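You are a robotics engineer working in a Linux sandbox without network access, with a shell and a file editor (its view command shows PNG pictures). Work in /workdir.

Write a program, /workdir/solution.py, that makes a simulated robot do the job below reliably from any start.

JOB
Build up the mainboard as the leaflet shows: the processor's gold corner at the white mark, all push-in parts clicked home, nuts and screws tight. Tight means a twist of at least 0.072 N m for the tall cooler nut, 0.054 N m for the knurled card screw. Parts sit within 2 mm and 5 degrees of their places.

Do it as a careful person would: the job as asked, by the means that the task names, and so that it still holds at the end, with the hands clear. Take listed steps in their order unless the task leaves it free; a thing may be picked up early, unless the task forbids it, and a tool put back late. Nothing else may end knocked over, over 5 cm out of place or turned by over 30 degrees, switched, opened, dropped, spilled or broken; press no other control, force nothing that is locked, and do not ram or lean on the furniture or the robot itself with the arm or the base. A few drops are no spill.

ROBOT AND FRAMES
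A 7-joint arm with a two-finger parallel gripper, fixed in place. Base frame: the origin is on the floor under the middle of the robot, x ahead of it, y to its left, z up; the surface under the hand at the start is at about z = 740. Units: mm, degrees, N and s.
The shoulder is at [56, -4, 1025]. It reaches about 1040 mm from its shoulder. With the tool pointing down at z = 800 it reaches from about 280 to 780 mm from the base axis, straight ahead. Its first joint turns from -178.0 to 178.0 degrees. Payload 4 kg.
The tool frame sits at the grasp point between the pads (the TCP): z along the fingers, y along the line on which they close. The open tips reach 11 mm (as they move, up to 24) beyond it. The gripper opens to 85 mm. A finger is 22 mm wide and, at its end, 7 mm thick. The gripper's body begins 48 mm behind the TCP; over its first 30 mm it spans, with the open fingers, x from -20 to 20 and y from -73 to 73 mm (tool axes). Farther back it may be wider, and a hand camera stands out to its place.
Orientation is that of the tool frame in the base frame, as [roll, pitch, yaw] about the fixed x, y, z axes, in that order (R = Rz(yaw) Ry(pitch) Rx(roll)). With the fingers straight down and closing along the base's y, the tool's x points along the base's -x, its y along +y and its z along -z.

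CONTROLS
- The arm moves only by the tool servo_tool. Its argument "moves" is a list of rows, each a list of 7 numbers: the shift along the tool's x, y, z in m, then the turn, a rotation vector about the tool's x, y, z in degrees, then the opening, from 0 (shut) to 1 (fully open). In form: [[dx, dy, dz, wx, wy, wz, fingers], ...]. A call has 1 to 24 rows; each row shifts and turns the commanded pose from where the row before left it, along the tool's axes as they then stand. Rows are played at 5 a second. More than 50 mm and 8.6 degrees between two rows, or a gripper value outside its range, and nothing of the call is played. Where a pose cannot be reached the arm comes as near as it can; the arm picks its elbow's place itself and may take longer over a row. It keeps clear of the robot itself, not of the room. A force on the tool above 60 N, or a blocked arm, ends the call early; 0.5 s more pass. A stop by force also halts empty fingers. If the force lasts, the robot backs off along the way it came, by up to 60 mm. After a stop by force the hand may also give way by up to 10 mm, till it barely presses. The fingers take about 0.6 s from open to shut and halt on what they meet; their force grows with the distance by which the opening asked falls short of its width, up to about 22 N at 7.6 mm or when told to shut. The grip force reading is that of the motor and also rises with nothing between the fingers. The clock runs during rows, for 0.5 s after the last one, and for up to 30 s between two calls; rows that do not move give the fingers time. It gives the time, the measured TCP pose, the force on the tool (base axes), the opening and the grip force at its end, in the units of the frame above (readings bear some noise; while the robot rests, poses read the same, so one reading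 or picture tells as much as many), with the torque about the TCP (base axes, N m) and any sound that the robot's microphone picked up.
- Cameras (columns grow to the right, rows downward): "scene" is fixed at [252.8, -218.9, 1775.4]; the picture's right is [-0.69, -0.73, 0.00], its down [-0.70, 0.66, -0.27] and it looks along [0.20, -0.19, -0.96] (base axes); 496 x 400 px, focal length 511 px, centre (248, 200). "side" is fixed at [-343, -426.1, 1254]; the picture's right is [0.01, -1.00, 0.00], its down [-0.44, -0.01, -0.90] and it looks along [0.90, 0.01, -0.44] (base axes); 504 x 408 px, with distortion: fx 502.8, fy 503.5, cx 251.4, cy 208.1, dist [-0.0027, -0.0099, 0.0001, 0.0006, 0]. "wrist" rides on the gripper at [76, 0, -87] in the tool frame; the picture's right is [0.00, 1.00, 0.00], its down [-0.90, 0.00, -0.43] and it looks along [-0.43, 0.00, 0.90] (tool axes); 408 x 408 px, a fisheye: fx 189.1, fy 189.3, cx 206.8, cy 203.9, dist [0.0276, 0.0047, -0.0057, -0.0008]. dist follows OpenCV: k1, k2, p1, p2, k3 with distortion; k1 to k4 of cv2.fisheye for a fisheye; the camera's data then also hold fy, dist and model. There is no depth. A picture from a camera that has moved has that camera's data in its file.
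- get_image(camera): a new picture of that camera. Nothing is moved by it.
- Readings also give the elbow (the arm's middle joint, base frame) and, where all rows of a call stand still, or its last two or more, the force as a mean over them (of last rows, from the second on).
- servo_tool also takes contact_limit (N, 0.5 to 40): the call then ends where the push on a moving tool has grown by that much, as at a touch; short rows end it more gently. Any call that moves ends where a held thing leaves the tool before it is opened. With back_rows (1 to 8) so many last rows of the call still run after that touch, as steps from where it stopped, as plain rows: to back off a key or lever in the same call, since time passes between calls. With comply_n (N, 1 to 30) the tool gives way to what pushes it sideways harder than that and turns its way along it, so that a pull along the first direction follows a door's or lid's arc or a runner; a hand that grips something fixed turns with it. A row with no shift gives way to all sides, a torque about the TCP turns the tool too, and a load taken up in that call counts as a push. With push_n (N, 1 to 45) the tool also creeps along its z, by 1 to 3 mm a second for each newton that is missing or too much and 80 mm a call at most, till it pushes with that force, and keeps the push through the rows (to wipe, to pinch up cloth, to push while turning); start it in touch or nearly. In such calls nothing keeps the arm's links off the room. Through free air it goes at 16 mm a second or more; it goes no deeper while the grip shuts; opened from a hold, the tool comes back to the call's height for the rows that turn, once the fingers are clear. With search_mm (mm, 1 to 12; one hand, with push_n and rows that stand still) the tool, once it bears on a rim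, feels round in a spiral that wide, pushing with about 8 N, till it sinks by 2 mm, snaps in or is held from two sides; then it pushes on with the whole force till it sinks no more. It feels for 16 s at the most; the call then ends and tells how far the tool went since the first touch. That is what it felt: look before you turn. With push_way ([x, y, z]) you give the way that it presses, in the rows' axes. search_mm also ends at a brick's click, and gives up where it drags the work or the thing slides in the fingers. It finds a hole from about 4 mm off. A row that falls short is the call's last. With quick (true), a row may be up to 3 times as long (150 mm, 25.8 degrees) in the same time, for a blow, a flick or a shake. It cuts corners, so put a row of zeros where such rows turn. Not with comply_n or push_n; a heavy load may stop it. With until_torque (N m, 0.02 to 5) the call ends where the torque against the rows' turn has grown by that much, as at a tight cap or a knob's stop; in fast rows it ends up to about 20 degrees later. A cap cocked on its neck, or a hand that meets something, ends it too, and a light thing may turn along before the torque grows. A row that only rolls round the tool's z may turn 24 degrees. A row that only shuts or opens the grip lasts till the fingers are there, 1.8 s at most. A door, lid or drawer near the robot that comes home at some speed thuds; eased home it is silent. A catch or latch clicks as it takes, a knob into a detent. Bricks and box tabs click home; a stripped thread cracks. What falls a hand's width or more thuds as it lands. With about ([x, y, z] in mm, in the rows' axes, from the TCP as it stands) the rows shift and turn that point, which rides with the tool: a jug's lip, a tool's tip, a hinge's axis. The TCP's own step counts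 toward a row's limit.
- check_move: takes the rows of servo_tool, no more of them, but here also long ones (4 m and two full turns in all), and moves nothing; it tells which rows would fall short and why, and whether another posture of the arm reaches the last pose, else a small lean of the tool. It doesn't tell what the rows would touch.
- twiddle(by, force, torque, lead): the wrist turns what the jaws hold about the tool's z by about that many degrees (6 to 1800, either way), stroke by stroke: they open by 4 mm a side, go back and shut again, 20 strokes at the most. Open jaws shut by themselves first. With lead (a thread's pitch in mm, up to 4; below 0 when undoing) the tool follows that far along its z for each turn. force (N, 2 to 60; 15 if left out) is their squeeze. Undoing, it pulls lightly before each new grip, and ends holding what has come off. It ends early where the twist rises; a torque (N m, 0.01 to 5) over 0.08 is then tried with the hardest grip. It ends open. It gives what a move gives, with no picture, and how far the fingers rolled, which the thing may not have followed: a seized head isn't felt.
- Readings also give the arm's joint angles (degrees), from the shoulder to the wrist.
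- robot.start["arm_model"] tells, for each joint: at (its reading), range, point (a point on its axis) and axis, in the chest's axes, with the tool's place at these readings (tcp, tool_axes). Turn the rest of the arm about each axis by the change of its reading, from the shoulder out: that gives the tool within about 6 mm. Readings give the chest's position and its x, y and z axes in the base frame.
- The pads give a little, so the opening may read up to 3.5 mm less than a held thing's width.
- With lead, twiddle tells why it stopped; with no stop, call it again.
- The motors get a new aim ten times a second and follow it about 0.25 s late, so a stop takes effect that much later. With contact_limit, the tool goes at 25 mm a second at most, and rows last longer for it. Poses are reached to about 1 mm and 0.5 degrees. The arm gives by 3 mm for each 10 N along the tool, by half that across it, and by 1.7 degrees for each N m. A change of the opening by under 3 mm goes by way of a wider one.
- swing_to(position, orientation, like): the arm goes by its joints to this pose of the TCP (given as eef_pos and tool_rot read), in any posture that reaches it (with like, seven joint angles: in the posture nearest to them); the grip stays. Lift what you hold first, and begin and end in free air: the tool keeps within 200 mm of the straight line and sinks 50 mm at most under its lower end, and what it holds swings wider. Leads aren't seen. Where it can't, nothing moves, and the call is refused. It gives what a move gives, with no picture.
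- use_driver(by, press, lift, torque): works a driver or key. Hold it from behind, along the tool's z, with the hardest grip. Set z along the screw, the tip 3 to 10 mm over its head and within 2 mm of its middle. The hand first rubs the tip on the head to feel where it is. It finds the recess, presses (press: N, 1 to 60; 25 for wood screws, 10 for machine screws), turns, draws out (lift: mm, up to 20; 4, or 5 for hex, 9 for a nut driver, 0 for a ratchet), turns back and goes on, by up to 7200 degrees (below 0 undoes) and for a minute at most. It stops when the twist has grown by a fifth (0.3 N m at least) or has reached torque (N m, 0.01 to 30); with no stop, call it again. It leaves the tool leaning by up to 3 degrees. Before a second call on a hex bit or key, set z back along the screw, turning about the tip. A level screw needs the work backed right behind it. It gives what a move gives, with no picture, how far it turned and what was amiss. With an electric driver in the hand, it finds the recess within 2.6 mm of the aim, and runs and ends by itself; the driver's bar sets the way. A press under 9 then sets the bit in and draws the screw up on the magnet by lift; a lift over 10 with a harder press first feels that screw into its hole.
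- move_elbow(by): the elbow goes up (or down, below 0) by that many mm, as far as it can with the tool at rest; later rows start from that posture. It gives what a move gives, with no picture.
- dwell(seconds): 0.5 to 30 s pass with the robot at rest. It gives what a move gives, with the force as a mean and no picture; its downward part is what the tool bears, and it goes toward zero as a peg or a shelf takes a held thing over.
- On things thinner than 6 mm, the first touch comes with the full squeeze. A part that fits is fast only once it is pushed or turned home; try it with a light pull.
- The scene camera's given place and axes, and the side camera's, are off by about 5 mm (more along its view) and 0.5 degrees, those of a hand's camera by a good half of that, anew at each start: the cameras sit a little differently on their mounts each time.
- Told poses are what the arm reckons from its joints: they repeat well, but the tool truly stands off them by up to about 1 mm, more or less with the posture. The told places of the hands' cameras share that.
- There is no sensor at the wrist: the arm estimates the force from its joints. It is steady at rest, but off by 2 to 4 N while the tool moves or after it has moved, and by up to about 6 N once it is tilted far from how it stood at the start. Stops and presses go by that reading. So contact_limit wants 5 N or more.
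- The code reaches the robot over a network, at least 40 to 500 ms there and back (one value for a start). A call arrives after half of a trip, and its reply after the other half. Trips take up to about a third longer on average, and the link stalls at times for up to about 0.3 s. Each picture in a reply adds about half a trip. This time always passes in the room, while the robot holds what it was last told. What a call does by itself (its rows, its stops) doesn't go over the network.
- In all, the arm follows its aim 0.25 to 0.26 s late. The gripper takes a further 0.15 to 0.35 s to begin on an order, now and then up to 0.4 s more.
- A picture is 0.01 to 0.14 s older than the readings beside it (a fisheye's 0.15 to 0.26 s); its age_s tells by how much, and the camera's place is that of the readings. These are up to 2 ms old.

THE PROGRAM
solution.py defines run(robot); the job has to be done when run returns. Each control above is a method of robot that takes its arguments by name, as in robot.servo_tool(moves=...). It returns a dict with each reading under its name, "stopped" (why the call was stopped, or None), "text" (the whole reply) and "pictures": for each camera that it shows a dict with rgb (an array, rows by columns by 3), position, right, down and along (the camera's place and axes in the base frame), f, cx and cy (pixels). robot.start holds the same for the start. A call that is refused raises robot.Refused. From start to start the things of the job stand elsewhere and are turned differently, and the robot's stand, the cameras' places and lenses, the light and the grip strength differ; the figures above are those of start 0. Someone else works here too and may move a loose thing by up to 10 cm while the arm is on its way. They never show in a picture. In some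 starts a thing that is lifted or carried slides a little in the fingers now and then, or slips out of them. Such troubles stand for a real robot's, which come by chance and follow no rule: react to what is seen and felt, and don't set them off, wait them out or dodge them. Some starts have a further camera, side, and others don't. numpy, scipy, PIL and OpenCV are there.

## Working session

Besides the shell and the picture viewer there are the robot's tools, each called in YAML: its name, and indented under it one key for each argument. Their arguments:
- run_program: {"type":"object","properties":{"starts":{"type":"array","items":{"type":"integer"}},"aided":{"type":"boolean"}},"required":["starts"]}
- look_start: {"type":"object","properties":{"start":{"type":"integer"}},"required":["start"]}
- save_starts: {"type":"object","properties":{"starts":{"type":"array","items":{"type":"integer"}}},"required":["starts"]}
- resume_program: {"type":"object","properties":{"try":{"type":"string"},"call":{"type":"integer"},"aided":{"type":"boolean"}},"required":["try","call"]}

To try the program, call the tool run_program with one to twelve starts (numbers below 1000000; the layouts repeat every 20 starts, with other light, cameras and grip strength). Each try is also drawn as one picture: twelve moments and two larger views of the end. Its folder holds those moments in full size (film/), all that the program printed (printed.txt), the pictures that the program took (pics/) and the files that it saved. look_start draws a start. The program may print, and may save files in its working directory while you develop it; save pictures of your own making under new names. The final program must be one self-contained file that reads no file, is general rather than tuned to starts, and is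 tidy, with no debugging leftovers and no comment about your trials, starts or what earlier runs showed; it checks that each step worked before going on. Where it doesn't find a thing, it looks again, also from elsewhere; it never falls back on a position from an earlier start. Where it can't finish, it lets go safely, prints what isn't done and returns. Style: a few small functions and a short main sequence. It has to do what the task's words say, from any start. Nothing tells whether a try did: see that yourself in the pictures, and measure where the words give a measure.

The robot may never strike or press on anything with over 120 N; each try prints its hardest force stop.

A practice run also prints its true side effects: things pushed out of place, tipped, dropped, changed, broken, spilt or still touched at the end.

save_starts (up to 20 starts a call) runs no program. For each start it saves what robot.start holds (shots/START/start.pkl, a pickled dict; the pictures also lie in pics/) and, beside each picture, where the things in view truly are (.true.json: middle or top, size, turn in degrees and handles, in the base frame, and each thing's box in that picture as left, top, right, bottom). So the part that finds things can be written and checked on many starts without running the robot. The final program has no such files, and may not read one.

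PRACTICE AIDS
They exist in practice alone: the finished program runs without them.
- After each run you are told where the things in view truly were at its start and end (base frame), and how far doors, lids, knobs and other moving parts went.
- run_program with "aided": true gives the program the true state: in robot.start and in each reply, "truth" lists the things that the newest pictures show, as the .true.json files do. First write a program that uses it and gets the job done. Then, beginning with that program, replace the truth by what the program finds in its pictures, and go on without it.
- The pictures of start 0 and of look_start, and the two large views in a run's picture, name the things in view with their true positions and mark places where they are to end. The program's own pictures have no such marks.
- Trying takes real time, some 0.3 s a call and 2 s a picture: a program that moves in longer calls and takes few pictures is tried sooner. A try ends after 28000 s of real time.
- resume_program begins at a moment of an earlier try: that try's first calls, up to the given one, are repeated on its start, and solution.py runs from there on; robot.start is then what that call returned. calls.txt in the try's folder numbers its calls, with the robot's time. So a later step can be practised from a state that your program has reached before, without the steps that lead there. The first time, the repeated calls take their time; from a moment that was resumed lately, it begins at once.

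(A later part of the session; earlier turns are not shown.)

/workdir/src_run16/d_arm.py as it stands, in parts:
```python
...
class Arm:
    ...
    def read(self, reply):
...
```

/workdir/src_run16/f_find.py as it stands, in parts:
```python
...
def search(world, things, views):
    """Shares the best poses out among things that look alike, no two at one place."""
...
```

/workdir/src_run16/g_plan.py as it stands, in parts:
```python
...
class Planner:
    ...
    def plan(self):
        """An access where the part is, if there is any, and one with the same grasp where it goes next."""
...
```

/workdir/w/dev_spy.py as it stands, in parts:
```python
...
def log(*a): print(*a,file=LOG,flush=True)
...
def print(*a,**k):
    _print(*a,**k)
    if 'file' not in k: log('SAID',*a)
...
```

```bash
cd /workdir; cat src/g_plan.py
```

```text
# ---------------------------------------------------------------- choosing grasps

@dataclass
class Access:
    """How the hand gets at a part that rests at `frame`.

    It comes along `way`, opened to `opening`, and leaves with the part through the tool poses `out` and then upward."""
    frame: np.ndarray
    grasp: Grasp
    tool: np.ndarray
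    opening: float
    way: np.ndarray
    cost: float
    blockers: list
    seat: bool
    out: tuple = ()


class Planner:
    """Finds grasps that suit both where a part is and where it is to go."""

    def __init__(self, world, part, seat=None, fixed=()):
        self.world, self.part, self.kind = world, part, part.kind
        self.goals = [seat @ spin(Z, turn) for turn in np.arange(0, 360, part.kind.repeat) if seat is not None]
        self.obstacles = Obstacles(world.others(part))
        self.movable = np.array([thing.state not in ('', 'seated') and thing not in fixed for thing in self.obstacles.owner])
        touching = self.obstacles.gaps(part, enough=2)
        self.leeway = np.where(touching > -3, touching - 1, -np.inf)

    def rising(self, thing):
        return self.obstacles.gaps(thing, 150 * Z, 6)

    def access(self, frame, grasp, budget=np.inf, seat=False, trapped=False):
        """The best access with this grasp, if there is one that costs less than the budget."""
        arm, part, best = self.world.arm, self.part.at(frame), None
        if frame[2, :3] @ grasp.tool[:3, 2] > 0.35:
            return None
        tool, strain = arm.eased(frame @ grasp.tool, 0 if seat else 7)
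        closed = Thing('hand', hand(round(grasp.width)), tool)
        if strain >= budget or self.obstacles.gaps(closed, enough=1)[~self.movable].min() < -0.3:
            return None
        hit = self.rising(part) < (np.minimum(self.leeway, 0) - 0.5 if frame is self.part.pose else 0.5)
        leaving = self.obstacles.gaps(closed, enough=6) if trapped else self.rising(closed)
        length = 35 if arm.posture(pose(35 * Z) @ tool)[1] < 3 else 20
        ways = [tool[:3, 2] * length] + [-length * Z] * int(-0.999 < tool[2, 2] < -0.5)
        for way, play in itertools.product(ways, (6, 3, 1.7)):
            opened = Thing('hand', hand(round(min(grasp.width + 2 * play, OPEN))), tool)
            ends = sum(arm.posture(pose(shift) @ tool)[1] for shift in (-way, 20 * Z))
            cost = strain + ends / 6 + (6 / play - 1) + (way is not ways[0]) * 0.3
            if cost >= budget or Obstacles([part]).room(opened, -way, 2) < 1:
                continue
            gaps = np.min([leaving, self.obstacles.gaps(opened, -way, 6), self.rising(opened.at(pose(-way) @ tool))], axis=0)
            blocked = self.movable & (hit | (gaps < 1))
            blockers, room = list(dict.fromkeys(self.obstacles.owner[blocked])), gaps[~blocked].min()
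            cost += 2 / (max(room, 0) + 0.5) + 12 * len(blockers)
            if room > -0.3 and cost < budget:
                best, budget = Access(frame, grasp, tool, grasp.width + 2 * play, way, cost, blockers, seat), cost
        return best

    def best(self, pairs, budget=np.inf, most=np.inf, seat=False):
        """Of pairs of a pose and (cost, grasp), the cheapest access and its whole cost."""
        found = None
        for frame, (cost, grasp) in pairs:
            access = cost < budget and self.access(frame, grasp, min(budget - cost, most), seat)
            if access:
                found, budget = access, cost + access.cost
        return found, budget

    def escape(self, pick):
        """Grows a random tree of moves till one lets the part rise; gives the tool poses that lead there."""
        closed = Thing('hand', hand(round(pick.grasp.width)), pick.tool)
        limits = [(self.part, self.leeway), (closed, self.obstacles.gaps(closed, enough=2) - 0.5)]

        def free(frame, way):
            change = frame @ inv(pick.frame)
            return self.world.arm.posture(change @ pick.tool)[1] < 4 and all(
                (self.obstacles.gaps(thing.at(change @ thing.pose), way, 2) >= limit).all() for thing, limit in limits)

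        marks, middle = self.part.shape.marks, pose(self.part.shape.centre)
        paths, places = [[pick.frame]], [carry(pick.frame, marks)]
        for _ in range(900):
            aim = nudged(pick.frame @ middle, rng.normal((0, 0, 20), (40, 40, 20)), rng.normal(0, 15, 3)) @ inv(middle)
            distances = norm(np.array(places) - carry(aim, marks), axis=2).max(1)
            path = paths[distances.argmin()]
            steps = between(path[-1], aim, int(distances.min() / 2) + 2)[1:16]
            steps = list(itertools.takewhile(lambda frame: free(frame, 0 * Z), steps))
            if steps:
                paths.append(path + steps[-1:])
                places.append(carry(steps[-1], marks))
                if free(steps[-1], 150 * Z):
                    return [frame @ inv(pick.frame) @ pick.tool for frame in paths[-1][1:]]
        return None

    def picks(self, costs=None):
        """The accesses to the part where it lies, the best first, given what each grasp costs."""
        part, picks, budget = self.part, [], np.inf
        costs = costs or {grasp: grasp.cost for grasp in self.kind.grasps}
        trapped = (self.rising(part) < np.minimum(self.leeway, 0) - 0.5)[~self.movable].any()
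        for grasp in sorted(costs, key=costs.get):
            pick = costs[grasp] < budget and self.access(part.pose, grasp, budget - costs[grasp], trapped=trapped)
            if pick:
                pick.cost += 2.5 * sum(grasp.like(other) for other in part.missed)
                picks.append(pick)
                budget = min(budget, costs[grasp] + pick.cost + 6)
        picks.sort(key=lambda pick: costs[pick.grasp] + pick.cost)
        if not trapped:
            return picks
        for pick in picks[:8]:
            pick.out = self.escape(pick)
            if pick.out:
                return [pick]
        return []

    def touches(self, spot, yaws):
        """The accesses, best first, with which the tips of the shut fingers come to just over a spot on the part."""
        grasps = [Grasp(inv(self.part.pose) @ spot @ grasp.tool, 0, grasp.cost) for grasp in pinches(0 * Z, 0, (-3,), yaws)]
        found = filter(None, (self.access(self.part.pose, grasp) for grasp in grasps))
        return sorted(found, key=lambda touch: touch.cost + touch.grasp.cost)

    def way_out(self):
        """A touch on the part's top, and shifts that draw the part from there to where it can be grasped."""
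        part, tried = self.part, [0 * Z]
        top = part.centre() + (99 - cast([part], part.centre() + 99 * Z, -Z[None])[0][0]) * Z
        touches = self.touches(pose(top), range(0, 180, 15)) if np.isfinite(top[2]) else []
        for touch in touches[:1] + [touches[n] for n in rng.permutation(len(touches))[:7]]:
            limits, paths = [(part, self.leeway), (Thing('hand', hand(0), pose(-3 * Z) @ touch.tool), 0.3)], [[0 * Z]]
            for _ in range(300):
                path, way = paths[rng.integers(len(paths))], rng.normal(0, 15, 3) * (X + Y)
                if all((self.obstacles.gaps(thing.at(pose(path[-1]) @ thing.pose), way, 2) >= limit).all() for thing, limit in limits):
                    paths.append([*path, path[-1] + way])
            for path in sorted(paths, key=len):
                if norm(np.array(tried) - path[-1], axis=1).min() > 9:
                    tried.append(path[-1])
                    if any(self.access(pose(path[-1]) @ part.pose, grasp, 5) for grasp in part.kind.grasps):
                        return touch, path[1:]
        raise Trouble(f'there is no way to grasp the {part.name}')

    def rests(self, count):
        """Places to put the part down: on the table, with an edge over the table's rim, or in the tray's wide holes."""
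        world, kind, shape = self.world, self.kind, self.part.shape
        left, front = world.table.shape.low[0, :2]
        if kind.name == 'screw':
            yield from ((world.furniture['tray'].pose @ pose((x, y, 10), turn * Z), False)
                        for x, y, _ in PART['nut'].homes[1] for turn in range(0, 360, 20))
        for _ in range(count):
            turn = kind.stances[rng.integers(len(kind.stances) - kind.thin)]
            drop = 4.5 * (kind.name == 'screw' and self.part.pose[2, 2] < -0.7)
            roll = spin(Z, 22.5 * rng.integers(16) * shape.rod.all())
            frame, place = resting(shape, turn, drop) @ roll, rng.uniform((left, front), (500, 200))
            at_rim = kind.thin and rng.random() < 0.8
            if at_rim:
                frame = spin(Z, 90 * rng.integers(4) - yaw_of(frame)) @ frame
                frame[:2, 3] = place[0], front - min(15, 0.45 * shape.radius) - carry(frame, shape.corners[0])[:, 1].min()
            else:
                frame = spin(Z, rng.uniform(0, 360)) @ frame
                frame[:2, 3] += np.maximum(place, np.add((left, front), 30 + shape.radius)) - carry(frame, shape.centre)[:2]
            spots = carry(frame, shape.hull)
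            if spots[:, 0].min() > left + 5 and abs(spots[:, 0]).min() > 160:
                yield world.table.pose @ frame, at_rim

    def steep(self, grasp):
        return grasp.tool[2, 2] < (-0.998 if self.kind.twist else -0.6)

    def seating(self, firsts):
        """The best access to the seat with one of these grasps."""
        return self.best(((goal, first) for first in firsts if self.steep(first[1]) for goal in self.goals), seat=True)[0]

    @cached_property
    def hands(self):
        grasps = self.kind.grasps
        return np.array([carry(grasp.tool, hand(round(grasp.width)).hull) for grasp in grasps]), np.array([grasp.tool[:3] for grasp in grasps])

    def usable(self, stance, level, at_rim):
        """The grasps that keep the hand off the table, or could take a thin part by its faces over the table's rim."""
        hulls, tools = self.hands
        clear = (hulls @ stance[2, :3]).min(1) + stance[2, 3] > level - 0.3
        return list(itertools.compress(self.kind.grasps, clear | at_rim & (abs(tools[:, :, 1] @ stance[2, :3]) > 0.9)))

    @cached_property
    def outlook(self):
        """For each grasp its cost, with that of the changes of grasp that lead from it to the seat."""
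        kind, shape = self.kind, self.part.shape
        changes = {grasp: 0 for grasp in filter(self.steep, kind.grasps)
                   if not self.goals or any(self.access(goal, grasp, 20, True) for goal in self.goals)}
        groups = [self.usable(resting(shape, turn, 0) @ spin(Z, roll), 0, kind.thin)
                  for turn in kind.stances[:len(kind.stances) - kind.thin] for roll in np.arange(0, 360, 22.5 if shape.rod.all() else 360)]
        for count in range(1, 5):
            changes = {grasp: count for group in groups if any(grasp in changes for grasp in group) for grasp in group} | changes
        return {grasp: grasp.cost + 12 * changes.get(grasp, 5) for grasp in kind.grasps}

    def best_rest(self, firsts):
        """A rest that one of the first grasps reaches, and from which the part is best taken on."""
        part, level, found, budget = self.part, self.world.level, None, np.inf
        above = Obstacles([thing for thing in self.world.others(part) if thing is not self.world.table])
        for rest, at_rim in self.rests(1500):
            room = above.room(part.at(rest), enough=50) if rest[2, 3] < level + 8 or not self.kind.twist else 50
            cost = norm(carry(rest, part.shape.centre) - part.centre()) / 150 + (50 - room) / 20
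            if room > 8 and cost < budget:
                lasts = sorted(((self.outlook[grasp], grasp) for grasp in self.usable(rest, level, at_rim)), key=lambda last: last[0])[:60]
                put, more = self.best(((rest, first) for first in firsts), budget - cost - lasts[0][0], 10) if lasts else (None, 0)
                if put:
                    last, rest_cost = self.best(((rest, last) for last in lasts), budget - cost - more, 8)
                    if last:
                        found, budget = put, cost + more + rest_cost
        return found

    def destination(self, firsts):
        """An access with one of the first grasps to where the part goes next: the seat if possible, or else a rest."""
        put = self.seating(firsts) or self.best_rest(firsts)
        if not put:
            raise Trouble(f'there is no place to put the {self.part.name} down')
        return put

    def plan(self):
        """An access where the part is, if there is any, and one with the same grasp where it goes next."""
        def firsts():
            return [(grasp.cost + pick.cost, grasp) for grasp, pick in picks.items()]

        picks = {pick.grasp: pick for pick in self.picks()}
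        if not picks:
            return None, None
        put = self.seating(firsts())
        if not put:
            picks = {pick.grasp: pick for pick in [*self.picks(self.outlook)[:24], *list(picks.values())[:8]]}
            put = self.destination(firsts())
        return picks[put.grasp], put


def shut_in(world, part, seat):
    """The loose parts that would be much harder to grasp with this one in its seat."""
    def hardship():
        return np.array([min((pick.grasp.cost + pick.cost for pick in Planner(world, other).picks()), default=99) for other in near])

    near = [other for other in world.parts if other.state == 'loose' and other is not part
            and Obstacles([part.at(seat)]).room(other, enough=70) < 70]
    before, now = hardship(), (part.pose, part.state)
    part.pose, part.state = seat, 'seated'
    after, (part.pose, part.state) = hardship(), now
    return list(itertools.compress(near, after > before + 3))
```

```bash
cd /workdir; cat src/h_act.py; cat w/tr.sh; cat w/dev_spy.py w/dev_x3.py w/dev_layout.py
```

```text
# ---------------------------------------------------------------- moving the parts

def bed_down(world, part):
    """Sets a part that lies on the table exactly onto it."""
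    frame = unrolled(part.shape, part.pose)
    height = carry(frame, part.shape.hull)[:, 2].min() - world.level
    part.pose = pose(-height * Z * (height < 1.2)) @ frame


def let_go(world, access):
    arm = world.arm
    arm.grip(access.opening)
    world.held = None
    arm.glide(pose(-access.way) @ arm.aim)


def feel_height(world, tool, bite):
    """The tool pose of a shallow grasp, made exact by a touch on the part's top with the shut fingers."""
    arm, touch = world.arm, tool @ pose(-bite * Z)
    opening, arm.opening = arm.opening, 0
    arm.glide(touch @ pose(-12 * Z))
    arm.glide(touch @ pose(-3 * Z))
    arm.correct()
    met = not arm.glide(touch @ pose(6 * Z), step=1.5, contact_limit=5)
    deeper = (inv(touch) @ arm.tcp)[2, 3] - 0.3
    arm.glide(touch @ pose(-12 * Z))
    arm.grip(opening)
    return tool @ pose(deeper * Z) if met and abs(deeper) < 3 else tool


def close_on(world, part, pick, tool):
    """Brings the open fingers to the tool pose and shuts them on the part; a shallow grasp is made gently."""
    arm, width = world.arm, pick.grasp.width
    bite = tip(0) - carry(inv(pick.grasp.tool), part.shape.hull)[:, 2].min()
    tool = feel_height(world, tool, bite) if bite < 5.5 else tool @ pose(0.5 * min(len(part.missed), 2) * Z)
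    part.missed += (pick.grasp,)
    arm.glide(pose(-pick.way) @ tool)
    arm.correct()
    if arm.glide(tool, contact_limit=9):
        arm.correct()
    if norm((arm.tcp - tool)[:3, 3]) < 3:
        arm.grip(width - 4 if bite < 5.5 else 0)
    if abs(arm.width - width) > 3 or arm.empty():
        let_go(world, pick)
        raise Trouble(f'the hand missed the {part.name}')
    off = inv(arm.tcp) @ part.pose @ pick.grasp.tool
    world.held, part.state = (part, pose(off[:3, 3] * (X + Z), turn_of(off) * Y) @ inv(pick.grasp.tool)), 'loose'


def lift(world, part):
    """Lifts what the hand holds, rocking it gently where it is caught."""
    arm, top = world.arm, world.arm.aim[2, 3] + 25
    for attempt in range(12):
        if arm.glide(pose((top - arm.aim[2, 3]) * Z) @ arm.aim, contact_limit=15):
            return
        side = carry(spin(Z, 90 * attempt), X)
        arm.glide(nudged(arm.aim, 4 * side, 6 * np.cross(Z, side)), contact_limit=15)
    raise Trouble(f'the {part.name} is caught')


def pick_up(world, part, pick, wary):
    """Grasps and lifts the part; declines if a last look shows that it lies otherwise than planned."""
    arm = world.arm
    arm.opening = pick.opening
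    world.travel(arm.within_reach(pose(30 * Z - pick.way) @ pick.tool))
    if not confirm(world, part, [world.snap()]) and wary:
        raise Trouble(f'the {part.name} is not where it was')
    if gap_between(part.shape, part.pose, pick.frame) > 3:
        return False
    change = part.pose @ inv(pick.frame)
    close_on(world, part, pick, change @ pick.tool)
    for tool in pick.out:
        arm.glide(change @ tool, contact_limit=20)
    lift(world, part)
    part.missed = ()
    return True


def look_at_held(world, view):
    """Measures how the part sits in the fingers; tells how far it has slid there."""
    (part, in_hand), tcp = world.held, world.arm.tcp
    if world.arm.empty():
        raise Trouble(f'the {part.name} is no longer in the hand')
    part.pose, tries = tcp @ in_hand, []
    pivot = 0.5 if np.ptp(carry(in_hand, part.shape.hull)[:, 2]) < 7 else 8
    for attempt in range(12):
        slip = rng.normal(size=(2, 3)) * ((4, 0, 4), (0, pivot, 0)) * (attempt > 1)
        slack = (1.5, 0.3, 4, 0.5, pivot, 0.5) if attempt else (0.6, 0.3, 0.45, 0.5, pivot / 5, 0.5)
        seen = part.at(tcp @ pose(*slip) @ in_hand)
        match = fit(seen, [view], world.others(part), slack, (8, 4, 2, 1.5), tcp[:3, :3])
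        slide = gap_between(part.shape, seen.pose, part.pose)
        tries.append((match - slide / 200, slide, seen.pose))
        if match > 0.2 and slide < 2:
            break
    match, slide, frame = max(tries, key=lambda tried: tried[0])
    if match < 0.19:
        return 0
    part.pose, world.held = frame, (part, inv(tcp) @ frame)
    return slide


def choose_anew(world, seat):
    """Where the held part can go next, as it now sits in the fingers."""
    part, in_hand = world.held
    return Planner(world, part, seat, world.parts).destination([(0, Grasp(inv(in_hand), world.arm.width, 0))])


def bring_over(world, put, seat):
    """Carries the part to just over where it goes, choosing anew if it has slid; gives the access as it is now seen."""
    arm, part = world.arm, world.held[0]
    for remaining in (3, 2, 1, 0):
        height = part.kind.depths[0] if put.seat else 4
        world.travel(arm.within_reach(pose((height + 20) * Z) @ put.frame @ inv(world.held[1])))
        view = world.snap()
        if look_at_held(world, view) < 2.5 or not remaining:
            break
        put = choose_anew(world, seat)
    anchor = world.board if put.seat else world.furniture['tray']
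    seen = anchor.at(anchor.pose)
    if norm(anchor.centre() - part.centre()) < anchor.shape.radius:
        fit(seen, [view], world.others(anchor), (1, 1, 0.3, 0.05, 0.05, 0.3), (2.5, 1.5))
    put.tool = seen.pose @ inv(anchor.pose) @ put.frame @ inv(world.held[1])
    arm.glide(pose((height + 3) * Z) @ put.tool, contact_limit=8)
    arm.correct()
    return put


def set_down(world, part, put):
    arm = world.arm
    arm.glide(pose(0.3 * Z) @ put.tool, contact_limit=6)
    part.pose, part.views = arm.tcp @ world.held[1], ()
    let_go(world, put)
    if not confirm(world, part, world.look_closely(part)):
        raise Trouble(f'the {part.name} did not stay where it was put')


def insert(world, part, put):
    """Feels the held part into its seat and pushes it home; tells whether it went in, and lifts it out again if not."""
    arm, kind = world.arm, part.kind

    def entered():
        off = (arm.tcp - put.tool)[:3, 3]
        return arm.latched or off[2] < kind.depths[1] and norm(off[:2]) < (2.5 if kind.twist else 8)

    arm.latched, idle = False, arm.force
    arm.glide(pose(-6 * Z) @ put.tool, contact_limit=6)
    if not arm.latched and (kind.click or kind.twist or not entered()):
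        arm.push(kind.click or 8, search_mm=4)
    if kind.click and entered() and not arm.latched:
        arm.push(kind.click)
    inside = entered()
    arm.ease(idle)
    if not inside:
        arm.glide(pose(20 * Z) @ arm.aim, contact_limit=15)
    return inside


def touch_down(world, tool):
    """Lowers the shut fingers from just over a tool pose till they touch something."""
    world.arm.opening = 0
    world.travel(pose(10 * Z) @ tool)
    world.arm.correct()
    world.arm.glide(pose(-7 * Z) @ tool, contact_limit=6)


def press(world, part):
    """Presses a part home with the tips of the shut fingers."""
    arm, top = world.arm, part.pose @ pose((part.kind.middle, 0, part.shape.high[:2, 2].max()))
    for touch in Planner(world, part, fixed=world.parts).touches(top, (90, 60, 120))[:1]:
        touch_down(world, touch.tool)
        for force in (15, 28, 42):
            if not arm.latched:
                arm.push(force)
        arm.glide(pose(20 * Z) @ arm.aim)


def drag(world, part):
    """Draws a part that can't be grasped to a freer spot, with the shut fingers on its top."""
    arm, (touch, path) = world.arm, Planner(world, part, fixed=world.parts).way_out()
    touch_down(world, touch.tool)
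    start = arm.aim
    arm.glide(*[pose(shift) @ start for shift in path], step=4, push_n=6, push_way=(-Z @ start[:3, :3]).tolist())
    arm.settle()
    part.pose, part.views = pose((arm.tcp - start)[:3, 3] * (X + Y)) @ part.pose, ()
    arm.glide(pose(20 * Z) @ arm.aim)


def tighten(world, part):
    """Turns a nut or screw till the twist rises well past what is asked for; tells whether it did."""
    arm = world.arm
    for _ in range(3):
        arm.read(arm.robot.twiddle(by=1300, force=15, torque=1.7 * part.kind.twist, lead=0.5))
        arm.aim = arm.tcp
        if arm.reply['stopped']:
            return 'twist' in arm.reply['stopped']
    return False


def sits(world, part):
    """Whether close pictures show the part in its seat."""
    views, seen, board = world.look_closely(part), part.at(part.pose), world.board.at(world.board.pose)
    fit(board, views, world.others(world.board), (1, 1, 1, 0.1, 0.1, 0.2), (2.5, 1.5))
    match = fit(seen, views, world.others(part), (3, 3, 3, 3, 3, 4))
    off = inv(part.pose) @ world.board.pose @ inv(board.pose) @ seen.pose
    return match > 0.25 and abs(off[:3, 3]).max() < 1.8 and norm(turn_of(off)) < 4.5 and telltales(seen, views, world.others(part)) > 0.35


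def fasten(world, part, put, seat):
    """Makes a part fast that has entered its seat, and checks that it is."""
    arm, kind = world.arm, part.kind
    part.pose, part.views = seat, ()
    tight = kind.twist and tighten(world, part)
    let_go(world, put)
    if kind.click and not arm.latched:
        press(world, part)
    if not (arm.latched if kind.click else tight if kind.twist else sits(world, part)):
        raise Trouble(f'the {part.name} did not go home')
    part.state = 'seated'


def deliver(world, part, put, seat):
    """Takes the held part into its seat, or to a rest if that was chosen or the part will not enter."""
    for remaining in (2, 1, 0, 0):
        put = bring_over(world, put, seat)
        if not put.seat:
            return set_down(world, part, put)
        if insert(world, part, put):
            return fasten(world, part, put, seat)
        if not remaining:
            put, seat = choose_anew(world, None), None


def free_hand(world):
    """Lowers whatever the hand still holds till it touches, opens and rises."""
    arm = world.arm
    arm.settle()
    if world.held:
        (part, in_hand), world.held = world.held, None
        if not arm.empty():
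            arm.glide(pose((world.level - carry(arm.tcp @ in_hand, part.shape.hull)[:, 2].min()) * Z) @ arm.aim, contact_limit=6)
        part.pose, part.views = arm.tcp @ in_hand, ()
        arm.grip(arm.width + 12)
    arm.glide(world.raised(arm.aim, 150))


def move(world, part, seat, waiting=()):
    """Moves the part into its seat, by way of rests where needed; with no seat, just out of the way of the waiting ones."""
    mishaps, wary = 0, True
    for _ in range(20):
        blockers = []
        try:
            bed_down(world, part)
            pick, put = Planner(world, part, seat, waiting).plan()
            if not pick:
                drag(world, part)
                raise Trouble(f'the {part.name} had to be drawn clear')
            blockers = pick.blockers + put.blockers + (shut_in(world, part, seat) if put.seat else [])
            if not blockers and pick_up(world, part, pick, wary):
                deliver(world, part, put, seat)
                if seat is None or part.state == 'seated':
                    return
                wary = True
        except Trouble as trouble:
            mishaps, wary = mishaps + 1, False
            if mishaps > 7:
                raise
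            print(f'{trouble}; looking again')
            free_hand(world)
            find_again(world, part)
        if blockers:
            move(world, blockers[0], None, (*waiting, part))
    raise Trouble(f'the {part.name} could not be brought to its place')


def run(robot):
    world = World(robot)
    try:
        look_round(world)
        for part, (x, y, z, yaw) in zip(world.parts, [seat for kind in PARTS for seat in kind.seats]):
            move(world, part, world.board.pose @ pose((x, y, z), yaw * Z))
    except (Trouble, robot.Refused) as trouble:
        print(f'Stopped: {trouble}. Not done:', ', '.join(part.name for part in world.parts if part.state != 'seated'))
    free_hand(world)
# condensed trouble story of a run dir
grep -h "^SAID\|^found\|^DROP\|^dragged\|^FLIP" $1/log.txt | sed -e 's/; looking again//; s/^SAID the /  ! /; s/^SAID //; /dropped on purpose/d; s/^found [a-z ]*/    @/; s/ cpu [0-9]*//; s/\.0\b//g; s/, /,/g; s/  */ /g; s/TRUE/T/; s/pics /p/; s/mark /m/' | cut -c1-${2:-140}
import pickle,time,traceback
LOG=open('log.txt','w'); EVENTS=[]
np.set_printoptions(precision=1,suppress=True,linewidth=200)
def log(*a): print(*a,file=LOG,flush=True)
class Spy:
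    def __init__(s,robot): s.robot=robot; s.start=robot.start; s.Refused=robot.Refused; s.last=robot.start; s.shots=[]; s.n=0; s.world=None
    def __getattr__(s,name):
        def call(**k):
            if s.last['clock']>CAP: raise Cap('time cap')
            try: r=getattr(s.robot,name)(**k); s.n+=1
            except s.Refused as e: log('   REFUSED',name,str(e)[:200]); raise
            if name=='get_image':
                s.shots.append(({a:(cv2.imencode('.png',b)[1] if a=='rgb' else b) for a,b in r['pictures']['wrist'].items()},{k:v for k,v in s.last.items() if k not in('pictures','arm_model','truth')},r.get('truth')))
                log(f'   #{s.n} picture {len(s.shots)-1}')
            else:
                s.last=r; w=s.world; p=np.array(r['eef_pos'])
                if w and w.board.pose is not None: p=carry(inv(w.board.pose),p)
                t=' | '.join(l for l in r['text'].split('\n') if l.split(':')[0] not in('clock','eef_pos','tool_rot','ft_force','torque','grip_width','gripper_force','joint angles','elbow','chest position','chest axes','mean force',"joints allow a turn about the tool's z of",'truth'))
                t=t.replace("the force on the tool changed by as much as was asked; the commanded pose now lies on the row's line, as far along as the tool got",'contact')
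                log(f"   #{s.n} t{r['clock']:.0f} {name} {len(k.get('moves',[]))}",{a:b for a,b in k.items() if a not in('moves','position','orientation','like','seconds','push_way')} or '',p,'F',np.array(r['ft_force']),'Tz',r['torque'][2],'w',r['grip_width'],'j3 %.0f'%r['joint angles'][2],t[:500])
            return r
        return call
SPY=None
def snapshot(tag,part,n=1,**k):
    w=SPY.world; EVENTS.append(dict(tag=tag,name=part.name,pose=part.pose,shots=list(range(len(SPY.shots)-n,len(SPY.shots))),things=[(t.name,t.pose,t.state) for t in w.things],**k))
def wrap(name):
    def deco(g):
        f=globals()[name]; globals()[name]=lambda *a,**k:g(f,*a,**k)
    return deco
def onboard(v): return SPY.world.board.pose[:3,:3].T@v
@wrap('confirm')
def _(f,world,part,views):
    b=part.pose; r=f(world,part,views)
    q=fit(part.at(part.pose),views,world.others(part),(1,1,.3,.3,.3,.5),(1.5,))
    log(f'confirm {part.name} {r} q{q:.2f} moved',onboard(part.centre()-part.at(b).centre()),turn_of(part.pose@inv(b))); snapshot('confirm',part,len(views),before=b,ok=r); return r
@wrap('look_at_held')
def _(f,world,view):
    part,before=world.held
    try: r=f(world,view)
    finally: snapshot('held',part,before=before)
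    log(f'held {part.name} slide {r:.1f} q{agreement(part,[view],world.others(part)):.2f}',carry(world.held[1],part.shape.centre)-carry(before,part.shape.centre),turn_of(world.held[1]@inv(before))); return r
@wrap('sits')
def _(f,world,part):
    r=f(world,part); log('sits',part.name,r); snapshot('sits',part,2); return r
@wrap('take_stock')
def _(f,world,views,*a):
    f(world,views,*a); snapshot('stock',world.board,len(SPY.shots)); log('stock; cpu %.0f'%time.process_time(),[(t.name[:4],round(1000*t.mark)) for t in world.things if t.mark])
@wrap('find_again')
def _(f,world,part):
    log('TROUBLE',part.name); n=len(SPY.shots); b=part.pose; t0=time.process_time(); f(world,part); snapshot('again',part,len(SPY.shots)-n,before=b)
    log('found',part.name,carry(inv(world.board.pose),part.centre()),part.pose[2,:3].round(2).tolist(),'mark %.0f'%(1000*part.mark),'pics',len(SPY.shots)-n,'cpu %.0f'%(time.process_time()-t0),'TRUE',true_of(part,n))
TRUE_NAME={'processor sink':'processor heat sink','nut':'tall cooler nut','fan':'small cooler fan','chipset sink':'square chipset heat sink','regulator sink':'long regulator heat sink','memory card':'long memory card','screw':'knurled card screw'}
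def true_of(part,first):
    seen={tuple(x['centre']):x for s in SPY.shots[first:] for x in s[2] or [] if x['name']==TRUE_NAME.get(part.name,part.name)}
    return [(carry(inv(SPY.world.board.pose),c).round().tolist(),x.get('tilt')) for c,x in seen.items()]
@wrap('feel_height')
def _(f,world,tool,bite):
    r=f(world,tool,bite); log('FELT deeper %.2f'%(inv(tool)@r)[2,3]); return r
@wrap('drag')
def _(f,world,part):
    b=part.centre(); log('DRAG',part.name); f(world,part); log('dragged by',onboard(part.centre()-b))
@wrap('insert')
def _(f,world,part,put):
    log('INSTALL',part.name,'seat tool at',carry(inv(world.board.pose),put.tool[:3,3]),'z',onboard(put.tool[:3,2]).round(2).tolist()); r=f(world,part,put); log('entered',r); return r
@wrap('fasten')
def _(f,world,part,put,seat):
    f(world,part,put,seat); log('DONE',part.name,'t%.0f'%SPY.last['clock'])
_print=print
def print(*a,**k):
    _print(*a,**k)
    if 'file' not in k: log('SAID',*a)
class Cap(Exception): pass
CAP=2700
_plan=Planner.plan
def plan(self):
    t0=time.process_time(); pick,put=_plan(self); B=inv(self.world.board.pose)
    if not pick: log('PLAN',self.part.name,'NO PICK',carry(B,self.part.centre()),'up',self.part.pose[2,:3].round(2).tolist()); snapshot('nopick',self.part,0); return pick,put
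    log(f'PLAN {self.part.name}',carry(B,self.part.centre()),'up',self.part.pose[2,:3].round(2).tolist(),'->','seat' if put.seat else carry(B@put.frame,self.part.shape.centre),f'cost {pick.grasp.cost:.1f}+{pick.cost:.1f}+{put.cost:.1f} w{pick.grasp.width:.1f} z',(B@pick.tool)[:3,2].round(2).tolist(),'out',len(pick.out),[b.name for b in pick.blockers+put.blockers],f'cpu {time.process_time()-t0:.0f}')
    return pick,put
Planner.plan=plan
_world=World.__init__
def _init(self,robot): _world(self,robot); robot.world=self
World.__init__=_init
def dump():
    w=SPY.world
    pickle.dump(dict(shots=SPY.shots,events=EVENTS,mount=w.mount,gain=w.gain,table=(w.table.shape.low,w.table.shape.high) if w.table.shape else None,things=[(t.name,t.pose,t.state) for t in w.things],start={k:v for k,v in SPY.start.items()}),open('rec.pkl','wb'))
@wrap('run')
def _(f,robot):
    global SPY
    SPY=Spy(robot)
    try: f(SPY)
    except Cap: print('CAP; not done:',[p.name for p in SPY.world.parts if p.state!='seated'])
    except Exception: print(traceback.format_exc()[-600:])
    print('t%.0f'%SPY.last['clock']); log('cpu',time.process_time()); dump()
CAP=3000
ORDER=[0,3,4,6,7,8,9,10,11,13,14,17]
ST=dict(drop=False,done=set(),again=0,nopick=False); XR=np.random.default_rng(5)
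def slot_no(w): n=layout(w); return ORDER.index(n) if n in ORDER else n%12
@wrap('move')
def _(f,world,part,seat,waiting=()):
    if waiting or seat is None: return f(world,part,seat,waiting)
    k=slot_no(world); i=world.parts.index(part); ST['again']=0
    ST['want']=part if i in [(3*j+k*7)%16 for j in range(5)] else None
    ST['drag']=k%3==0 and part.shape.radius<30
    if part.name=='coin cell' and k in(1,6) and part.state=='home':
        log('FLIP'); part.state='loose'; part.pose=part.pose@pose(3.2*Z,ON_HEAD); part.views=()
    try: f(world,part,seat)
    except (Trouble,GiveUp) as e: print('GAVE UP',part.name,e); free_hand(world); part.state='loose'
class GiveUp(Exception): pass
@wrap('find_again')
def _(f,world,part):
    ST['again']+=1
    if ST['again']>4: raise GiveUp('too many')
    f(world,part)
_plan2=Planner.plan
def plan2(self):
    if ST['nopick']: ST['nopick']=False; log('forced drag'); return None,None
    return _plan2(self)
Planner.plan=plan2
@wrap('deliver')
def _(f,world,part,put,seat):
    if ST.get('want') is not part or not put.seat: return f(world,part,put,seat)
    ST['want']=None; arm=world.arm; r=np.random.default_rng(layout(world)*20+world.parts.index(part))
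    start,end,straight=world.route(arm.within_reach(pose((part.kind.depths[0]+20)*Z)@put.frame@inv(world.held[1])))
    arm.glide(start,step=25); rows=[]; arm.play=lambda a,**k:rows.extend(a); arm.glide(end,step=25); del arm.play
    k=int(len(rows)*r.uniform(.15,.95)); arm.opening=min(arm.width+20,85); rows=[[*a[:6],a[6] if j<k-1 else float(arm.opening/85)] for j,a in enumerate(rows[:k+3])]
    log('DROP',part.name,k,len(rows)); arm.play(rows[:-12]); 
    try: arm.play(rows[-12:])
    except Trouble: pass
    ST['nopick']=ST['drag']; raise Trouble('dropped on purpose')
@wrap('tighten')
def _(f,world,part):
    arm=world.arm; arm.read(arm.robot.twiddle(by=400,force=15,torque=.1,lead=.5)); arm.aim=arm.tcp; return True
@wrap('feel_height')
def _(f,world,tool,bite):
    tool=f(world,tool,bite); arm=world.arm
    if slot_no(world)%2 and not ST.get('tried') and abs(arm.opening-42)<.1:
        ST['tried']=1
        for d,g in((-.8,26),(0,0)):
            arm.glide(tool@pose(d*Z)); arm.correct(); z=arm.tcp[2,3]; arm.grip(g); log(f'SQUEEZE d{d} g{g} w{arm.width} rise {arm.tcp[2,3]-z:.1f}'); arm.grip(42); arm.glide(tool@pose(-8*Z))
    return tool
def layout(w): return int(norm(np.array([[232, -521, 677, -290], [105, -576, 549, -306], [84, -539, 548, -310], [59, -573, 479, -306], [92, -616, 514, -341], [125, -487, 550, -237], [168, -578, 620, -307], [197, -557, 621, -305], [126, -556, 563, -320], [40, -583, 479, -307], [149, -492, 585, -201], [125, -486, 551, -250], [105, -586, 533, -304], [214, -467, 656, -200], [99, -583, 537, -303], [83, -632, 549, -377], [119, -582, 550, -306], [196, -561, 658, -316], [91, -521, 515, -270], [191, -470, 655, -199]])-np.r_[w.furniture['tray'].pose[:2,3],w.furniture['stand'].pose[:2,3]],axis=1).argmin())
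```

```bash
cd /workdir; for s in 106 107 108 109; do echo "=== $s"; sh w/tr.sh runs/016_start$s 150; done
```

```text
=== 106
 ! hand missed the processor
 @[330.5 -44.6 22.7] [0.02,0,1] m54 p18 T [([331,-45,23],0)]
DROP beeper 4 7
 @[-37.7 -31.7 17.8] [-0.02,-0.01,1] m192 p18 T [([-37,-32,18],0)]
dragged by [-20.9 20.4 -0. ]
 ! beeper had to be drawn clear
 @[-58.9 -11.8 17.4] [-0.02,-0.01,1] m159 p2 T [([-59,-12,18],0)]
 ! regulator sink is not where it was
 @[-350.1 -157.8 10.9] [0.01,0,1] m361 p2 T [([-350,-158,11],0)]
 ! chipset sink is not where it was
 @[-330.2 129.9 6.3] [-0,-0.01,1] m490 p2 T [([-329,130,8],0)]
DROP memory card 9 11
 @[108.4 -19.1 26.4] [0,0.02,1] m9 p24 T [([94,-20,26],0),([281,105,23],0),([279,138,23],0)]
 ! memory card did not go home
 @[ 30.7 -44.3 34.5] [-0.1,0.16,0.98] m25 p18 T [([31,-45,34],10),([281,105,23],0),([279,138,23],0)]
DROP processor sink 15 18
 @[-58.5 -21.4 47.2] [0.16,0.2,0.97] m209 p18 T [([-58,-21,47],14)]
DROP fan 11 14
 @[-114. 106.8 24.7] [-0.37,-0.02,-0.93] m153 p18 T [([-114,107,27],159)]
CAP; not done: ['network card','graphics card','screw','screw']
t3003
=== 107
DROP coin cell 2 5
 @[56.2 33.8 20.7] [-0.13,-0.06,-0.99] m13 p28 T [([180,-37,15],0)]
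dragged by [30.3 2.7 -0. ]
 ! coin cell had to be drawn clear
 @[57.1 33.3 21.3] [-0.11,-0.07,-0.99] m20 p30 T [([180,-37,15],0)]
dragged by [-10.3 4.1 0. ]
 ! coin cell had to be drawn clear
 @[51.7 34.3 20.9] [-0.01,0,1] m38 p20 T [([180,-37,15],0)]
dragged by [19.7 6.2 -0. ]
 ! coin cell had to be drawn clear
=== 108
 ! coin cell did not go home
 @[ -89.1 -102.4 18.2] [-0.05,0.13,0.99] m91 p18 T [([-88,-103,20],0)]
dragged by [ -1.3 -23.3 0. ]
 ! coin cell had to be drawn clear
 @[ -90.6 -137.6 2.8] [0.04,-0.11,0.99] m74 p18 T [([-90,-139,5],13)]
dragged by [ 13.4 -69. 0. ]
 ! coin cell had to be drawn clear
 @[ -91.6 -138.6 3.1] [0.01,-0.2,0.98] m61 p18 T [([-91,-140,5],12)]
dragged by [ -18.3 -107. 0. ]
 ! coin cell had to be drawn clear
 @[ -90.8 -141.5 1.6] [-0.11,-0.04,0.99] m68 p18 T [([-90,-143,4],10)]
dragged by [ -5.4 -42.4 0. ]
 ! coin cell had to be drawn clear
GAVE UP coin cell too many
 ! regulator sink is not where it was
 @[-152.7 -168.7 11.5] [-0,0.9,0.43] m60 p2 T [([-152,-170,12],0)]
DROP regulator sink 11 14
 @[14.6 8.7 21.7] [-0,0,-1] m111 p18 T [([15,8,23],180)]
 ! chipset sink did not stay where it was put
 @[-348.4 -178.9 18.7] [-1,-0.01,-0.01] m79 p18 T [([-347,-178,18],90)]
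 ! chipset sink did not go home
 @[-81.1 -61.8 30.4] [-1,-0,0.02] m55 p18 T [([-81,-62,31],90)]
DROP memory card 8 11
 @[ 84.9 -11.1 17. ] [-0,0.9,-0.45] m37 p18 T [([45,-42,28],2),([101,-13,18],114),([269,124,23],0)]
there is no way to grasp the memory card
 @[ 84.7 -11.5 16.7] [-0,0.91,-0.42] m43 p18 T [([45,-42,28],2),([101,-13,18],114),([269,124,23],0)]
there is no way to grasp the memory card
 @[ 84.6 -11.4 17.2] [-0,0.91,-0.42] m41 p18 T [([45,-42,28],2),([101,-13,18],114),([269,124,23],0)]
there is no way to grasp the memory card
 @[ 84.8 -11.4 17.2] [-0,0.91,-0.42] m42 p18 T [([45,-42,28],2),([101,-13,18],114),([269,124,23],0)]
there is no way to grasp the memory card
GAVE UP memory card too many
there is no way to grasp the memory card
CAP; not done: ['coin cell','memory card','processor sink','nut','nut','fan','network card','graphics card','screw','screw']
t3000
=== 109
DROP processor 7 10
 @[163.9 8.1 1.8] [0.01,0,1] m123 p18 T [([164,9,2],0)]
dragged by [ 2. 18.2 -0. ]
 ! processor had to be drawn clear
 @[165.5 26. 1.9] [0.04,0,1] m86 p2 T [([165,27,2],0)]
 ! part slipped out of the hand
 @[165.9 29.6 1.7] [0.03,-0.01,1] m88 p2 T [([166,30,2],0)]
FLIP
 ! coin cell is not where it was
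 @[ 211.4 -219. 0.6] [0.05,-0.2,0.98] m68 p2 T [([211,-218,2],0)]
 ! hand missed the coin cell
 @[ 211.4 -219.2 0.8] [0.21,-0,0.98] m77 p2 T [([211,-218,2],0)]
 ! hand missed the coin cell
 @[ 210.6 -217.5 0.3] [0.2,-0.02,0.98] m85 p2 T [([210,-216,2],0)]
 ! regulator sink is not where it was
 @[-148.1 -176.8 9.4] [-0.01,-0.06,1] m82 p2 T [([-149,-176,11],0)]
DROP regulator sink 11 13
 @[24. 48.3 26.1] [0.21,0.98,0.04] m130 p18 T [([23,49,25],88)]
 ! chipset sink is not where it was
 @[-349.3 -11.2 5.8] [0.01,-0,1] m313 p2 T [([-350,-12,8],0)]
 ! part slipped out of the hand
 @[-41. -65.6 27.2] [0.35,0.11,-0.93] m96 p18 T [([-41,-66,27],157)]
 ! part slipped out of the hand
 @[-164.3 -28.7 13.5] [0,-0.25,-0.97] m25 p18 T [([-165,-28,13],163)]
 ! hand missed the chipset sink
 @[-164.4 -31.1 13.2] [0.01,-0.25,-0.97] m28 p18 T [([-164,-30,13],164)]
 ! hand missed the chipset sink
GAVE UP chipset sink too many
DROP memory card 7 10
 @[148.3 59. 17.2] [-0.27,0.96,-0.02] m109 p18 T [([45,-41,27],0),([149,60,18],90),([274,173,23],0)]
 ! hand missed the memory card
 @[150.2 61.2 17.1] [-0.27,0.96,-0.03] m140 p2 T [([45,-41,27],0),([151,62,18],90),([274,173,23],0)]
 ! hand missed the memory card
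 @[154.9 66.7 7.9] [-0.12,0.99,0] m155 p2 T [([45,-41,27],0),([155,68,9],88),([274,173,23],0)]
 ! hand missed the memory card
 @[155.9 68.9 7.6] [-0.12,0.99,0.03] m144 p2 T [([45,-41,27],0),([156,70,9],88),([274,173,23],0)]
 ! hand missed the memory card
GAVE UP memory card too many
 ! processor sink is not where it was
 @[-217. -100.5 17.4] [-0.01,0,1] m108 p18 T [([-217,-101,17],0)]
DROP nut 6 9
 @[167.3 -50.6 18.6] [-0.01,0.01,1] m56 p18 T [([-4,29,48],0),([167,-50,19],0)]
dragged by [-11.6 21.2 -0. ]
 ! nut had to be drawn clear
 @[159.9 -36.9 6.3] [-0,0.99,0.11] m23 p24 T [([-4,29,48],0),([160,-36,7],83)]
CAP; not done: ['chipset sink','memory card','nut','fan','network card','graphics card','screw','screw']
t3004
```

```bash
cd /workdir; for s in 110 111 113 114 117; do echo "=== $s"; sh w/tr.sh runs/016_start$s 150; done
```

```text
=== 110
DROP beeper 5 6
=== 111
DROP beeper 6 9
 @[ 80.1 -150.8 5.5] [0,1,-0.05] m119 p18 T [([80,-151,6],90)]
DROP chipset sink 6 9
 @[-228.7 -109.4 39. ] [-0.15,0.01,0.99] m286 p18 T [([-229,-109,41],7)]
DROP processor sink 14 17
 @[-49.9 -27.3 48.5] [0.16,0.24,0.96] m229 p18 T [([-49,-27,48],16)]
DROP fan 9 12
 @[-56. 33.8 26.8] [-0.03,0.06,-1] m82 p18 T [([-56,34,29],180)]
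DROP screw 12 15
 @[-16.4 102.8 17. ] [0,1,0.04] m83 p18 T [([167,27,11],0),([-17,103,17],90)]
 ! screw did not stay where it was put
 @[-353.4 -5.5 6.3] [0,1,0.04] m272 p2 T [([167,27,11],0),([-353,-6,6],90)]
 ! screw did not stay where it was put
 @[-341.4 81.6 6.2] [-0,1,0] m372 p18 T [([167,27,11],0),([-342,82,7],90)]
t2641
=== 113
 ! part slipped out of the hand
 @[133.6 6. 9.3] [-0.33,0.02,0.94] m134 p18 T [([134,6,10],19)]
DROP coin cell 18 21
 @[ -21.2 -118.7 15.6] [0,0.45,-0.89] m33 p18 T [([-21,-117,17],23)]
dragged by [-11.8 -25.9 0. ]
 ! coin cell had to be drawn clear
 @[47.4 31.3 22.2] [-0.06,-0.07,1] m18 p30 T [([-28,-126,11],33)]
dragged by [-22.9 29. -0. ]
 ! coin cell had to be drawn clear
 @[-121.7 327.4 57.7] [-0,1,-0.01] m60 p18 T [([-28,-126,11],33)]
there is no way to grasp the coin cell
 @[283.2 342.4 6.9] [0.06,0.13,-0.99] m29 p30 T [([-28,-126,11],33)]
there is no way to grasp the coin cell
GAVE UP coin cell too many
 ! regulator sink is not where it was
 @[ 449.5 -137.5 7.1] [-0,1,-0.06] m210 p2 T [([451,-137,8],90)]
 ! chipset sink is not where it was
 @[-332.2 22.1 9.4] [-0,-0.01,1] m346 p2 T [([-332,23,9],0)]
 ! chipset sink is no longer in the hand
 @[-110.9 -66.2 22.2] [0.06,0.21,0.98] m311 p18 T [([-111,-66,23],13)]
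 ! part slipped out of the hand
 @[271.2 67.6 22.6] [-0,0,1] m15 p20 T [([272,68,24],0),([270,100,24],0),([269,131,24],0)]
DROP memory card 4 7
 @[192.1 21.2 2.8] [-0.03,1,-0.03] m209 p18 T [([193,22,4],90),([270,100,24],0),([269,131,24],0)]
DROP processor sink 11 13
CAP; not done: ['coin cell','processor sink','nut','nut','fan','network card','graphics card','screw','screw']
t3002
=== 114
DROP coin cell 9 12
 @[ 44.9 -73.6 19.9] [-0.21,-0.06,0.98] m118 p18 T [([45,-73,19],0)]
dragged by [-32.8 -3.5 0. ]
 ! coin cell had to be drawn clear
 @[ 22.9 -73.9 18.6] [0,-0.01,1] m100 p2 T [([23,-74,19],0)]
dragged by [ 87.2 -39.1 0. ]
 ! coin cell had to be drawn clear
 @[ 90.8 -92.1 15.9] [0,0.53,0.85] m60 p18 T [([92,-93,16],26)]
dragged by [14.5 -5.3 0. ]
 ! coin cell had to be drawn clear
 @[ 95.8 -92.3 15.7] [0,0.53,0.85] m51 p18 T [([97,-92,16],26)]
dragged by [ 49.6 -17. 0. ]
 ! coin cell had to be drawn clear
GAVE UP coin cell too many
 ! chipset sink is not where it was
 @[-342.4 190.9 6.5] [-0.01,0,1] m460 p2 T [([-342,191,8],0)]
DROP memory card 5 8
 @[194.3 7.3 10. ] [-0.03,0.83,0.56] m89 p18 T [([45,-42,27],1),([194,7,10],56),([295,114,23],0)]
there is no way to grasp the memory card
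 @[194.3 7.3 10.5] [-0.03,0.83,0.56] m106 p2 T [([45,-42,27],1),([194,7,10],56),([295,114,23],0)]
there is no way to grasp the memory card
 @[194.7 7.1 9.9] [-0.03,0.82,0.57] m111 p2 T [([45,-42,27],1),([194,7,10],56),([295,114,23],0)]
there is no way to grasp the memory card
 @[194.3 7.3 10.3] [-0.03,0.83,0.56] m102 p2 T [([45,-42,27],1),([194,7,10],56),([295,114,23],0)]
there is no way to grasp the memory card
GAVE UP memory card too many
DROP nut 10 13
 @[42.4 -6.4 17.9] [-0,1,0.1] m15 p32 T [([174,-174,19],0),([43,-7,18],84)]
there is no way to grasp the nut
 @[ 174.3 -174.2 19.1] [-0,-0,1] m45 p30 T [([174,-174,19],0),([43,-7,18],84)]
there is no way to grasp the nut
 @[42.5 -6.5 17.8] [0,1,0.09] m16 p26 T [([-4,28,48],0),([43,-7,18],84)]
there is no way to grasp the nut
 @[42.4 -6.6 17.5] [-0,0.99,0.1] m17 p26 T [([-4,28,48],0),([43,-7,18],84)]
there is no way to grasp the nut
CAP; not done: ['coin cell','memory card','nut','fan','network card','graphics card','screw','screw']
t3005
=== 117
 ! hand missed the processor
 @[300.7 -24.9 23. ] [0.02,-0,1] m46 p18 T [([302,-25,23],0)]
 ! hand missed the processor
 @[302.4 -24.5 23.1] [0.02,0.01,1] m40 p18 T [([302,-24,23],0)]
DROP processor 8 11
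 @[159.5 23.1 3.8] [-0.04,0.14,0.99] m101 p18 T [([160,23,4],4)]
 ! processor is no longer in the hand
 @[52.3 27.7 19.4] [0,-0.02,1] m143 p18 T [([53,27,19],0)]
 ! hand missed the processor
GAVE UP processor too many
 ! regulator sink is not where it was
 @[426.4 -88. 6.7] [-0,0.99,-0.14] m97 p2 T [([426,-89,7],90)]
 ! regulator sink did not stay where it was put
 @[443.6 -44.3 6.8] [0,1,0.04] m100 p2 T [([444,-44,7],90)]
DROP regulator sink 12 15
 @[215.6 70.6 12.5] [-0.12,0.94,-0.31] m58 p18 T [([216,70,13],106)]
 ! part slipped out of the hand
 @[264.5 130. 22.7] [0.01,0.02,1] m29 p18 T [([46,-42,27],1),([264,130,23],0),([262,162,23],0)]
 ! hand missed the processor
 @[51.7 28.8 19.1] [0.01,-0.03,1] m121 p2 T [([52,28,19],0)]
 ! hand missed the processor
 @[51.7 28.8 19.6] [0.01,-0.03,1] m132 p2 T [([52,28,19],0)]
 ! hand missed the processor
 @[51.9 27.7 19.2] [0.01,-0.03,1] m136 p2 T [([52,28,19],0)]
 ! hand missed the processor
 @[51.8 28.6 19.2] [0.02,-0.03,1] m125 p2 T [([52,28,19],0)]
 ! hand missed the processor
GAVE UP processor sink too many
DROP nut 4 7
 @[ 97.1 -94.4 29.4] [-0.02,0.01,1] m49 p18 T [([205,-186,19],0),([97,-94,30],0)]
CAP; not done: ['processor','processor sink','nut','nut','fan','network card','graphics card','screw','screw']
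t3022
```

```bash
cd /workdir; cat > w/sl.py <<'E'
import glob,re
for f in sorted(glob.glob('runs/01[2-9]_*/log.txt')+glob.glob('runs/02*/log.txt')):
    L=open(f).read().split('\n'); plan=None; 
    for i,l in enumerate(L):
        if l.startswith('PLAN'): plan=l; pi=i
        if 'left the tool' in l and l.startswith('   #'):
            if any(x.startswith('DROP') for x in L[max(0,i-3):i]): continue
            # find the grip call
            g=[x for x in L[pi:i] if 'servo_tool 3 ' in x]
            m=re.search(r't(\d+) \w+ (\d+).*?(\[[^\]]*\]) F',l); mg=re.search(r't(\d+) \w+ (\d+).*?(\[[^\]]*\]) F',g[-1]) if g else None
            print(f.split('/')[1][0:3],f.split('start')[1].split('/')[0],plan[5:18].split('[')[0], 'grip',mg and (mg[1],mg[3]),'slip',m and (m[1],m[2],m[3]), 'thud' if 'thud' in l else '')
E
python3 w/sl.py | sed 's/  */ /g'
```

```text
012 40 network card grip ('197', '[ -35.7 -142.7 41.3]') slip ('200', '2', '[ -36.2 -140.3 93.4]') 
012 40 network card grip ('310', '[ -36.9 -142.2 42.6]') slip ('314', '24', '[ -35.1 -139.9 92.6]') 
012 40 network card grip ('415', '[ -35.3 -139.8 44. ]') slip ('418', '2', '[ -36.5 -137.2 93.4]') 
012 40 network card grip ('526', '[ -34.3 -139.1 44.3]') slip ('529', '2', '[ -35.6 -137.9 93. ]') 
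012 40 network card grip ('640', '[ -34.3 -139.4 43.6]') slip ('643', '2', '[ -34.4 -137.2 95.8]') 
012 40 network card grip ('988', '[ -33.5 -139. 44.8]') slip ('992', '2', '[ -34.6 -137.2 93.5]') 
012 41 screw grip ('935', '[ 332. -171.3 28.5]') slip ('950', '0', '[ 389.6 -182.2 174.4]') thud
012 49 graphics card grip ('498', '[-52.8 36.4 100.6]') slip ('502', '14', '[-48.6 43. 123. ]') 
012 50 graphics card grip ('260', '[-148.1 91.2 35. ]') slip ('272', '1', '[-139.7 94. 40.9]') 
012 50 graphics card grip ('1412', '[-157.7 77.9 40.7]') slip ('1419', '2', '[-171.9 60.4 56.5]') 
012 50 graphics card grip ('1642', '[-150.5 88.9 35.2]') slip ('1668', '2', '[-180. 18. 91.5]') 
015 81 coin cell grip ('975', '[244. -31.1 44.6]') slip ('981', '13', '[ -97.6 -105.7 63.5]') 
015 82 regulator sin grip ('522', '[-174.5 -186. 34.1]') slip ('529', '20', '[39.5 69.9 84.3]') 
015 92 graphics card grip ('315', '[51.4 -9.7 54.5]') slip ('326', '0', '[ 408.7 -211.6 59.6]') 
015 95 regulator sin grip ('607', '[ 80.1 -168.9 32.8]') slip ('612', '8', '[52.2 80.6 69.8]') 
016 100 processor grip ('434', '[301.7 -36.3 47.9]') slip ('435', '1', '[302.2 -34.8 49.5]') 
016 104 processor grip ('356', '[315.8 -16.9 62.1]') slip ('363', '3', '[316.8 -16.6 48.9]') 
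016 109 processor grip ('494', '[163.6 26. 40.6]') slip ('502', '3', '[165.5 26.3 28.1]') 
016 109 chipset sink grip ('1222', '[-349.9 -11.4 29.6]') slip ('1228', '14', '[-75.6 -61.4 65. ]') 
016 109 chipset sink grip ('1437', '[-320.3 3.4 27. ]') slip ('1445', '0', '[-173.5 -63.6 60.7]') 
016 113 processor grip ('375', '[328.2 -43.1 46.5]') slip ('380', '14', '[117.5 10.6 76.3]') 
016 113 memory card grip ('2271', '[271.4 68.3 47.4]') slip ('2274', '1', '[271.3 67.5 72.9]') 
016 117 memory card grip ('2205', '[259.3 129.9 50.4]') slip ('2208', '2', '[259.8 128.8 74.2]') 
```

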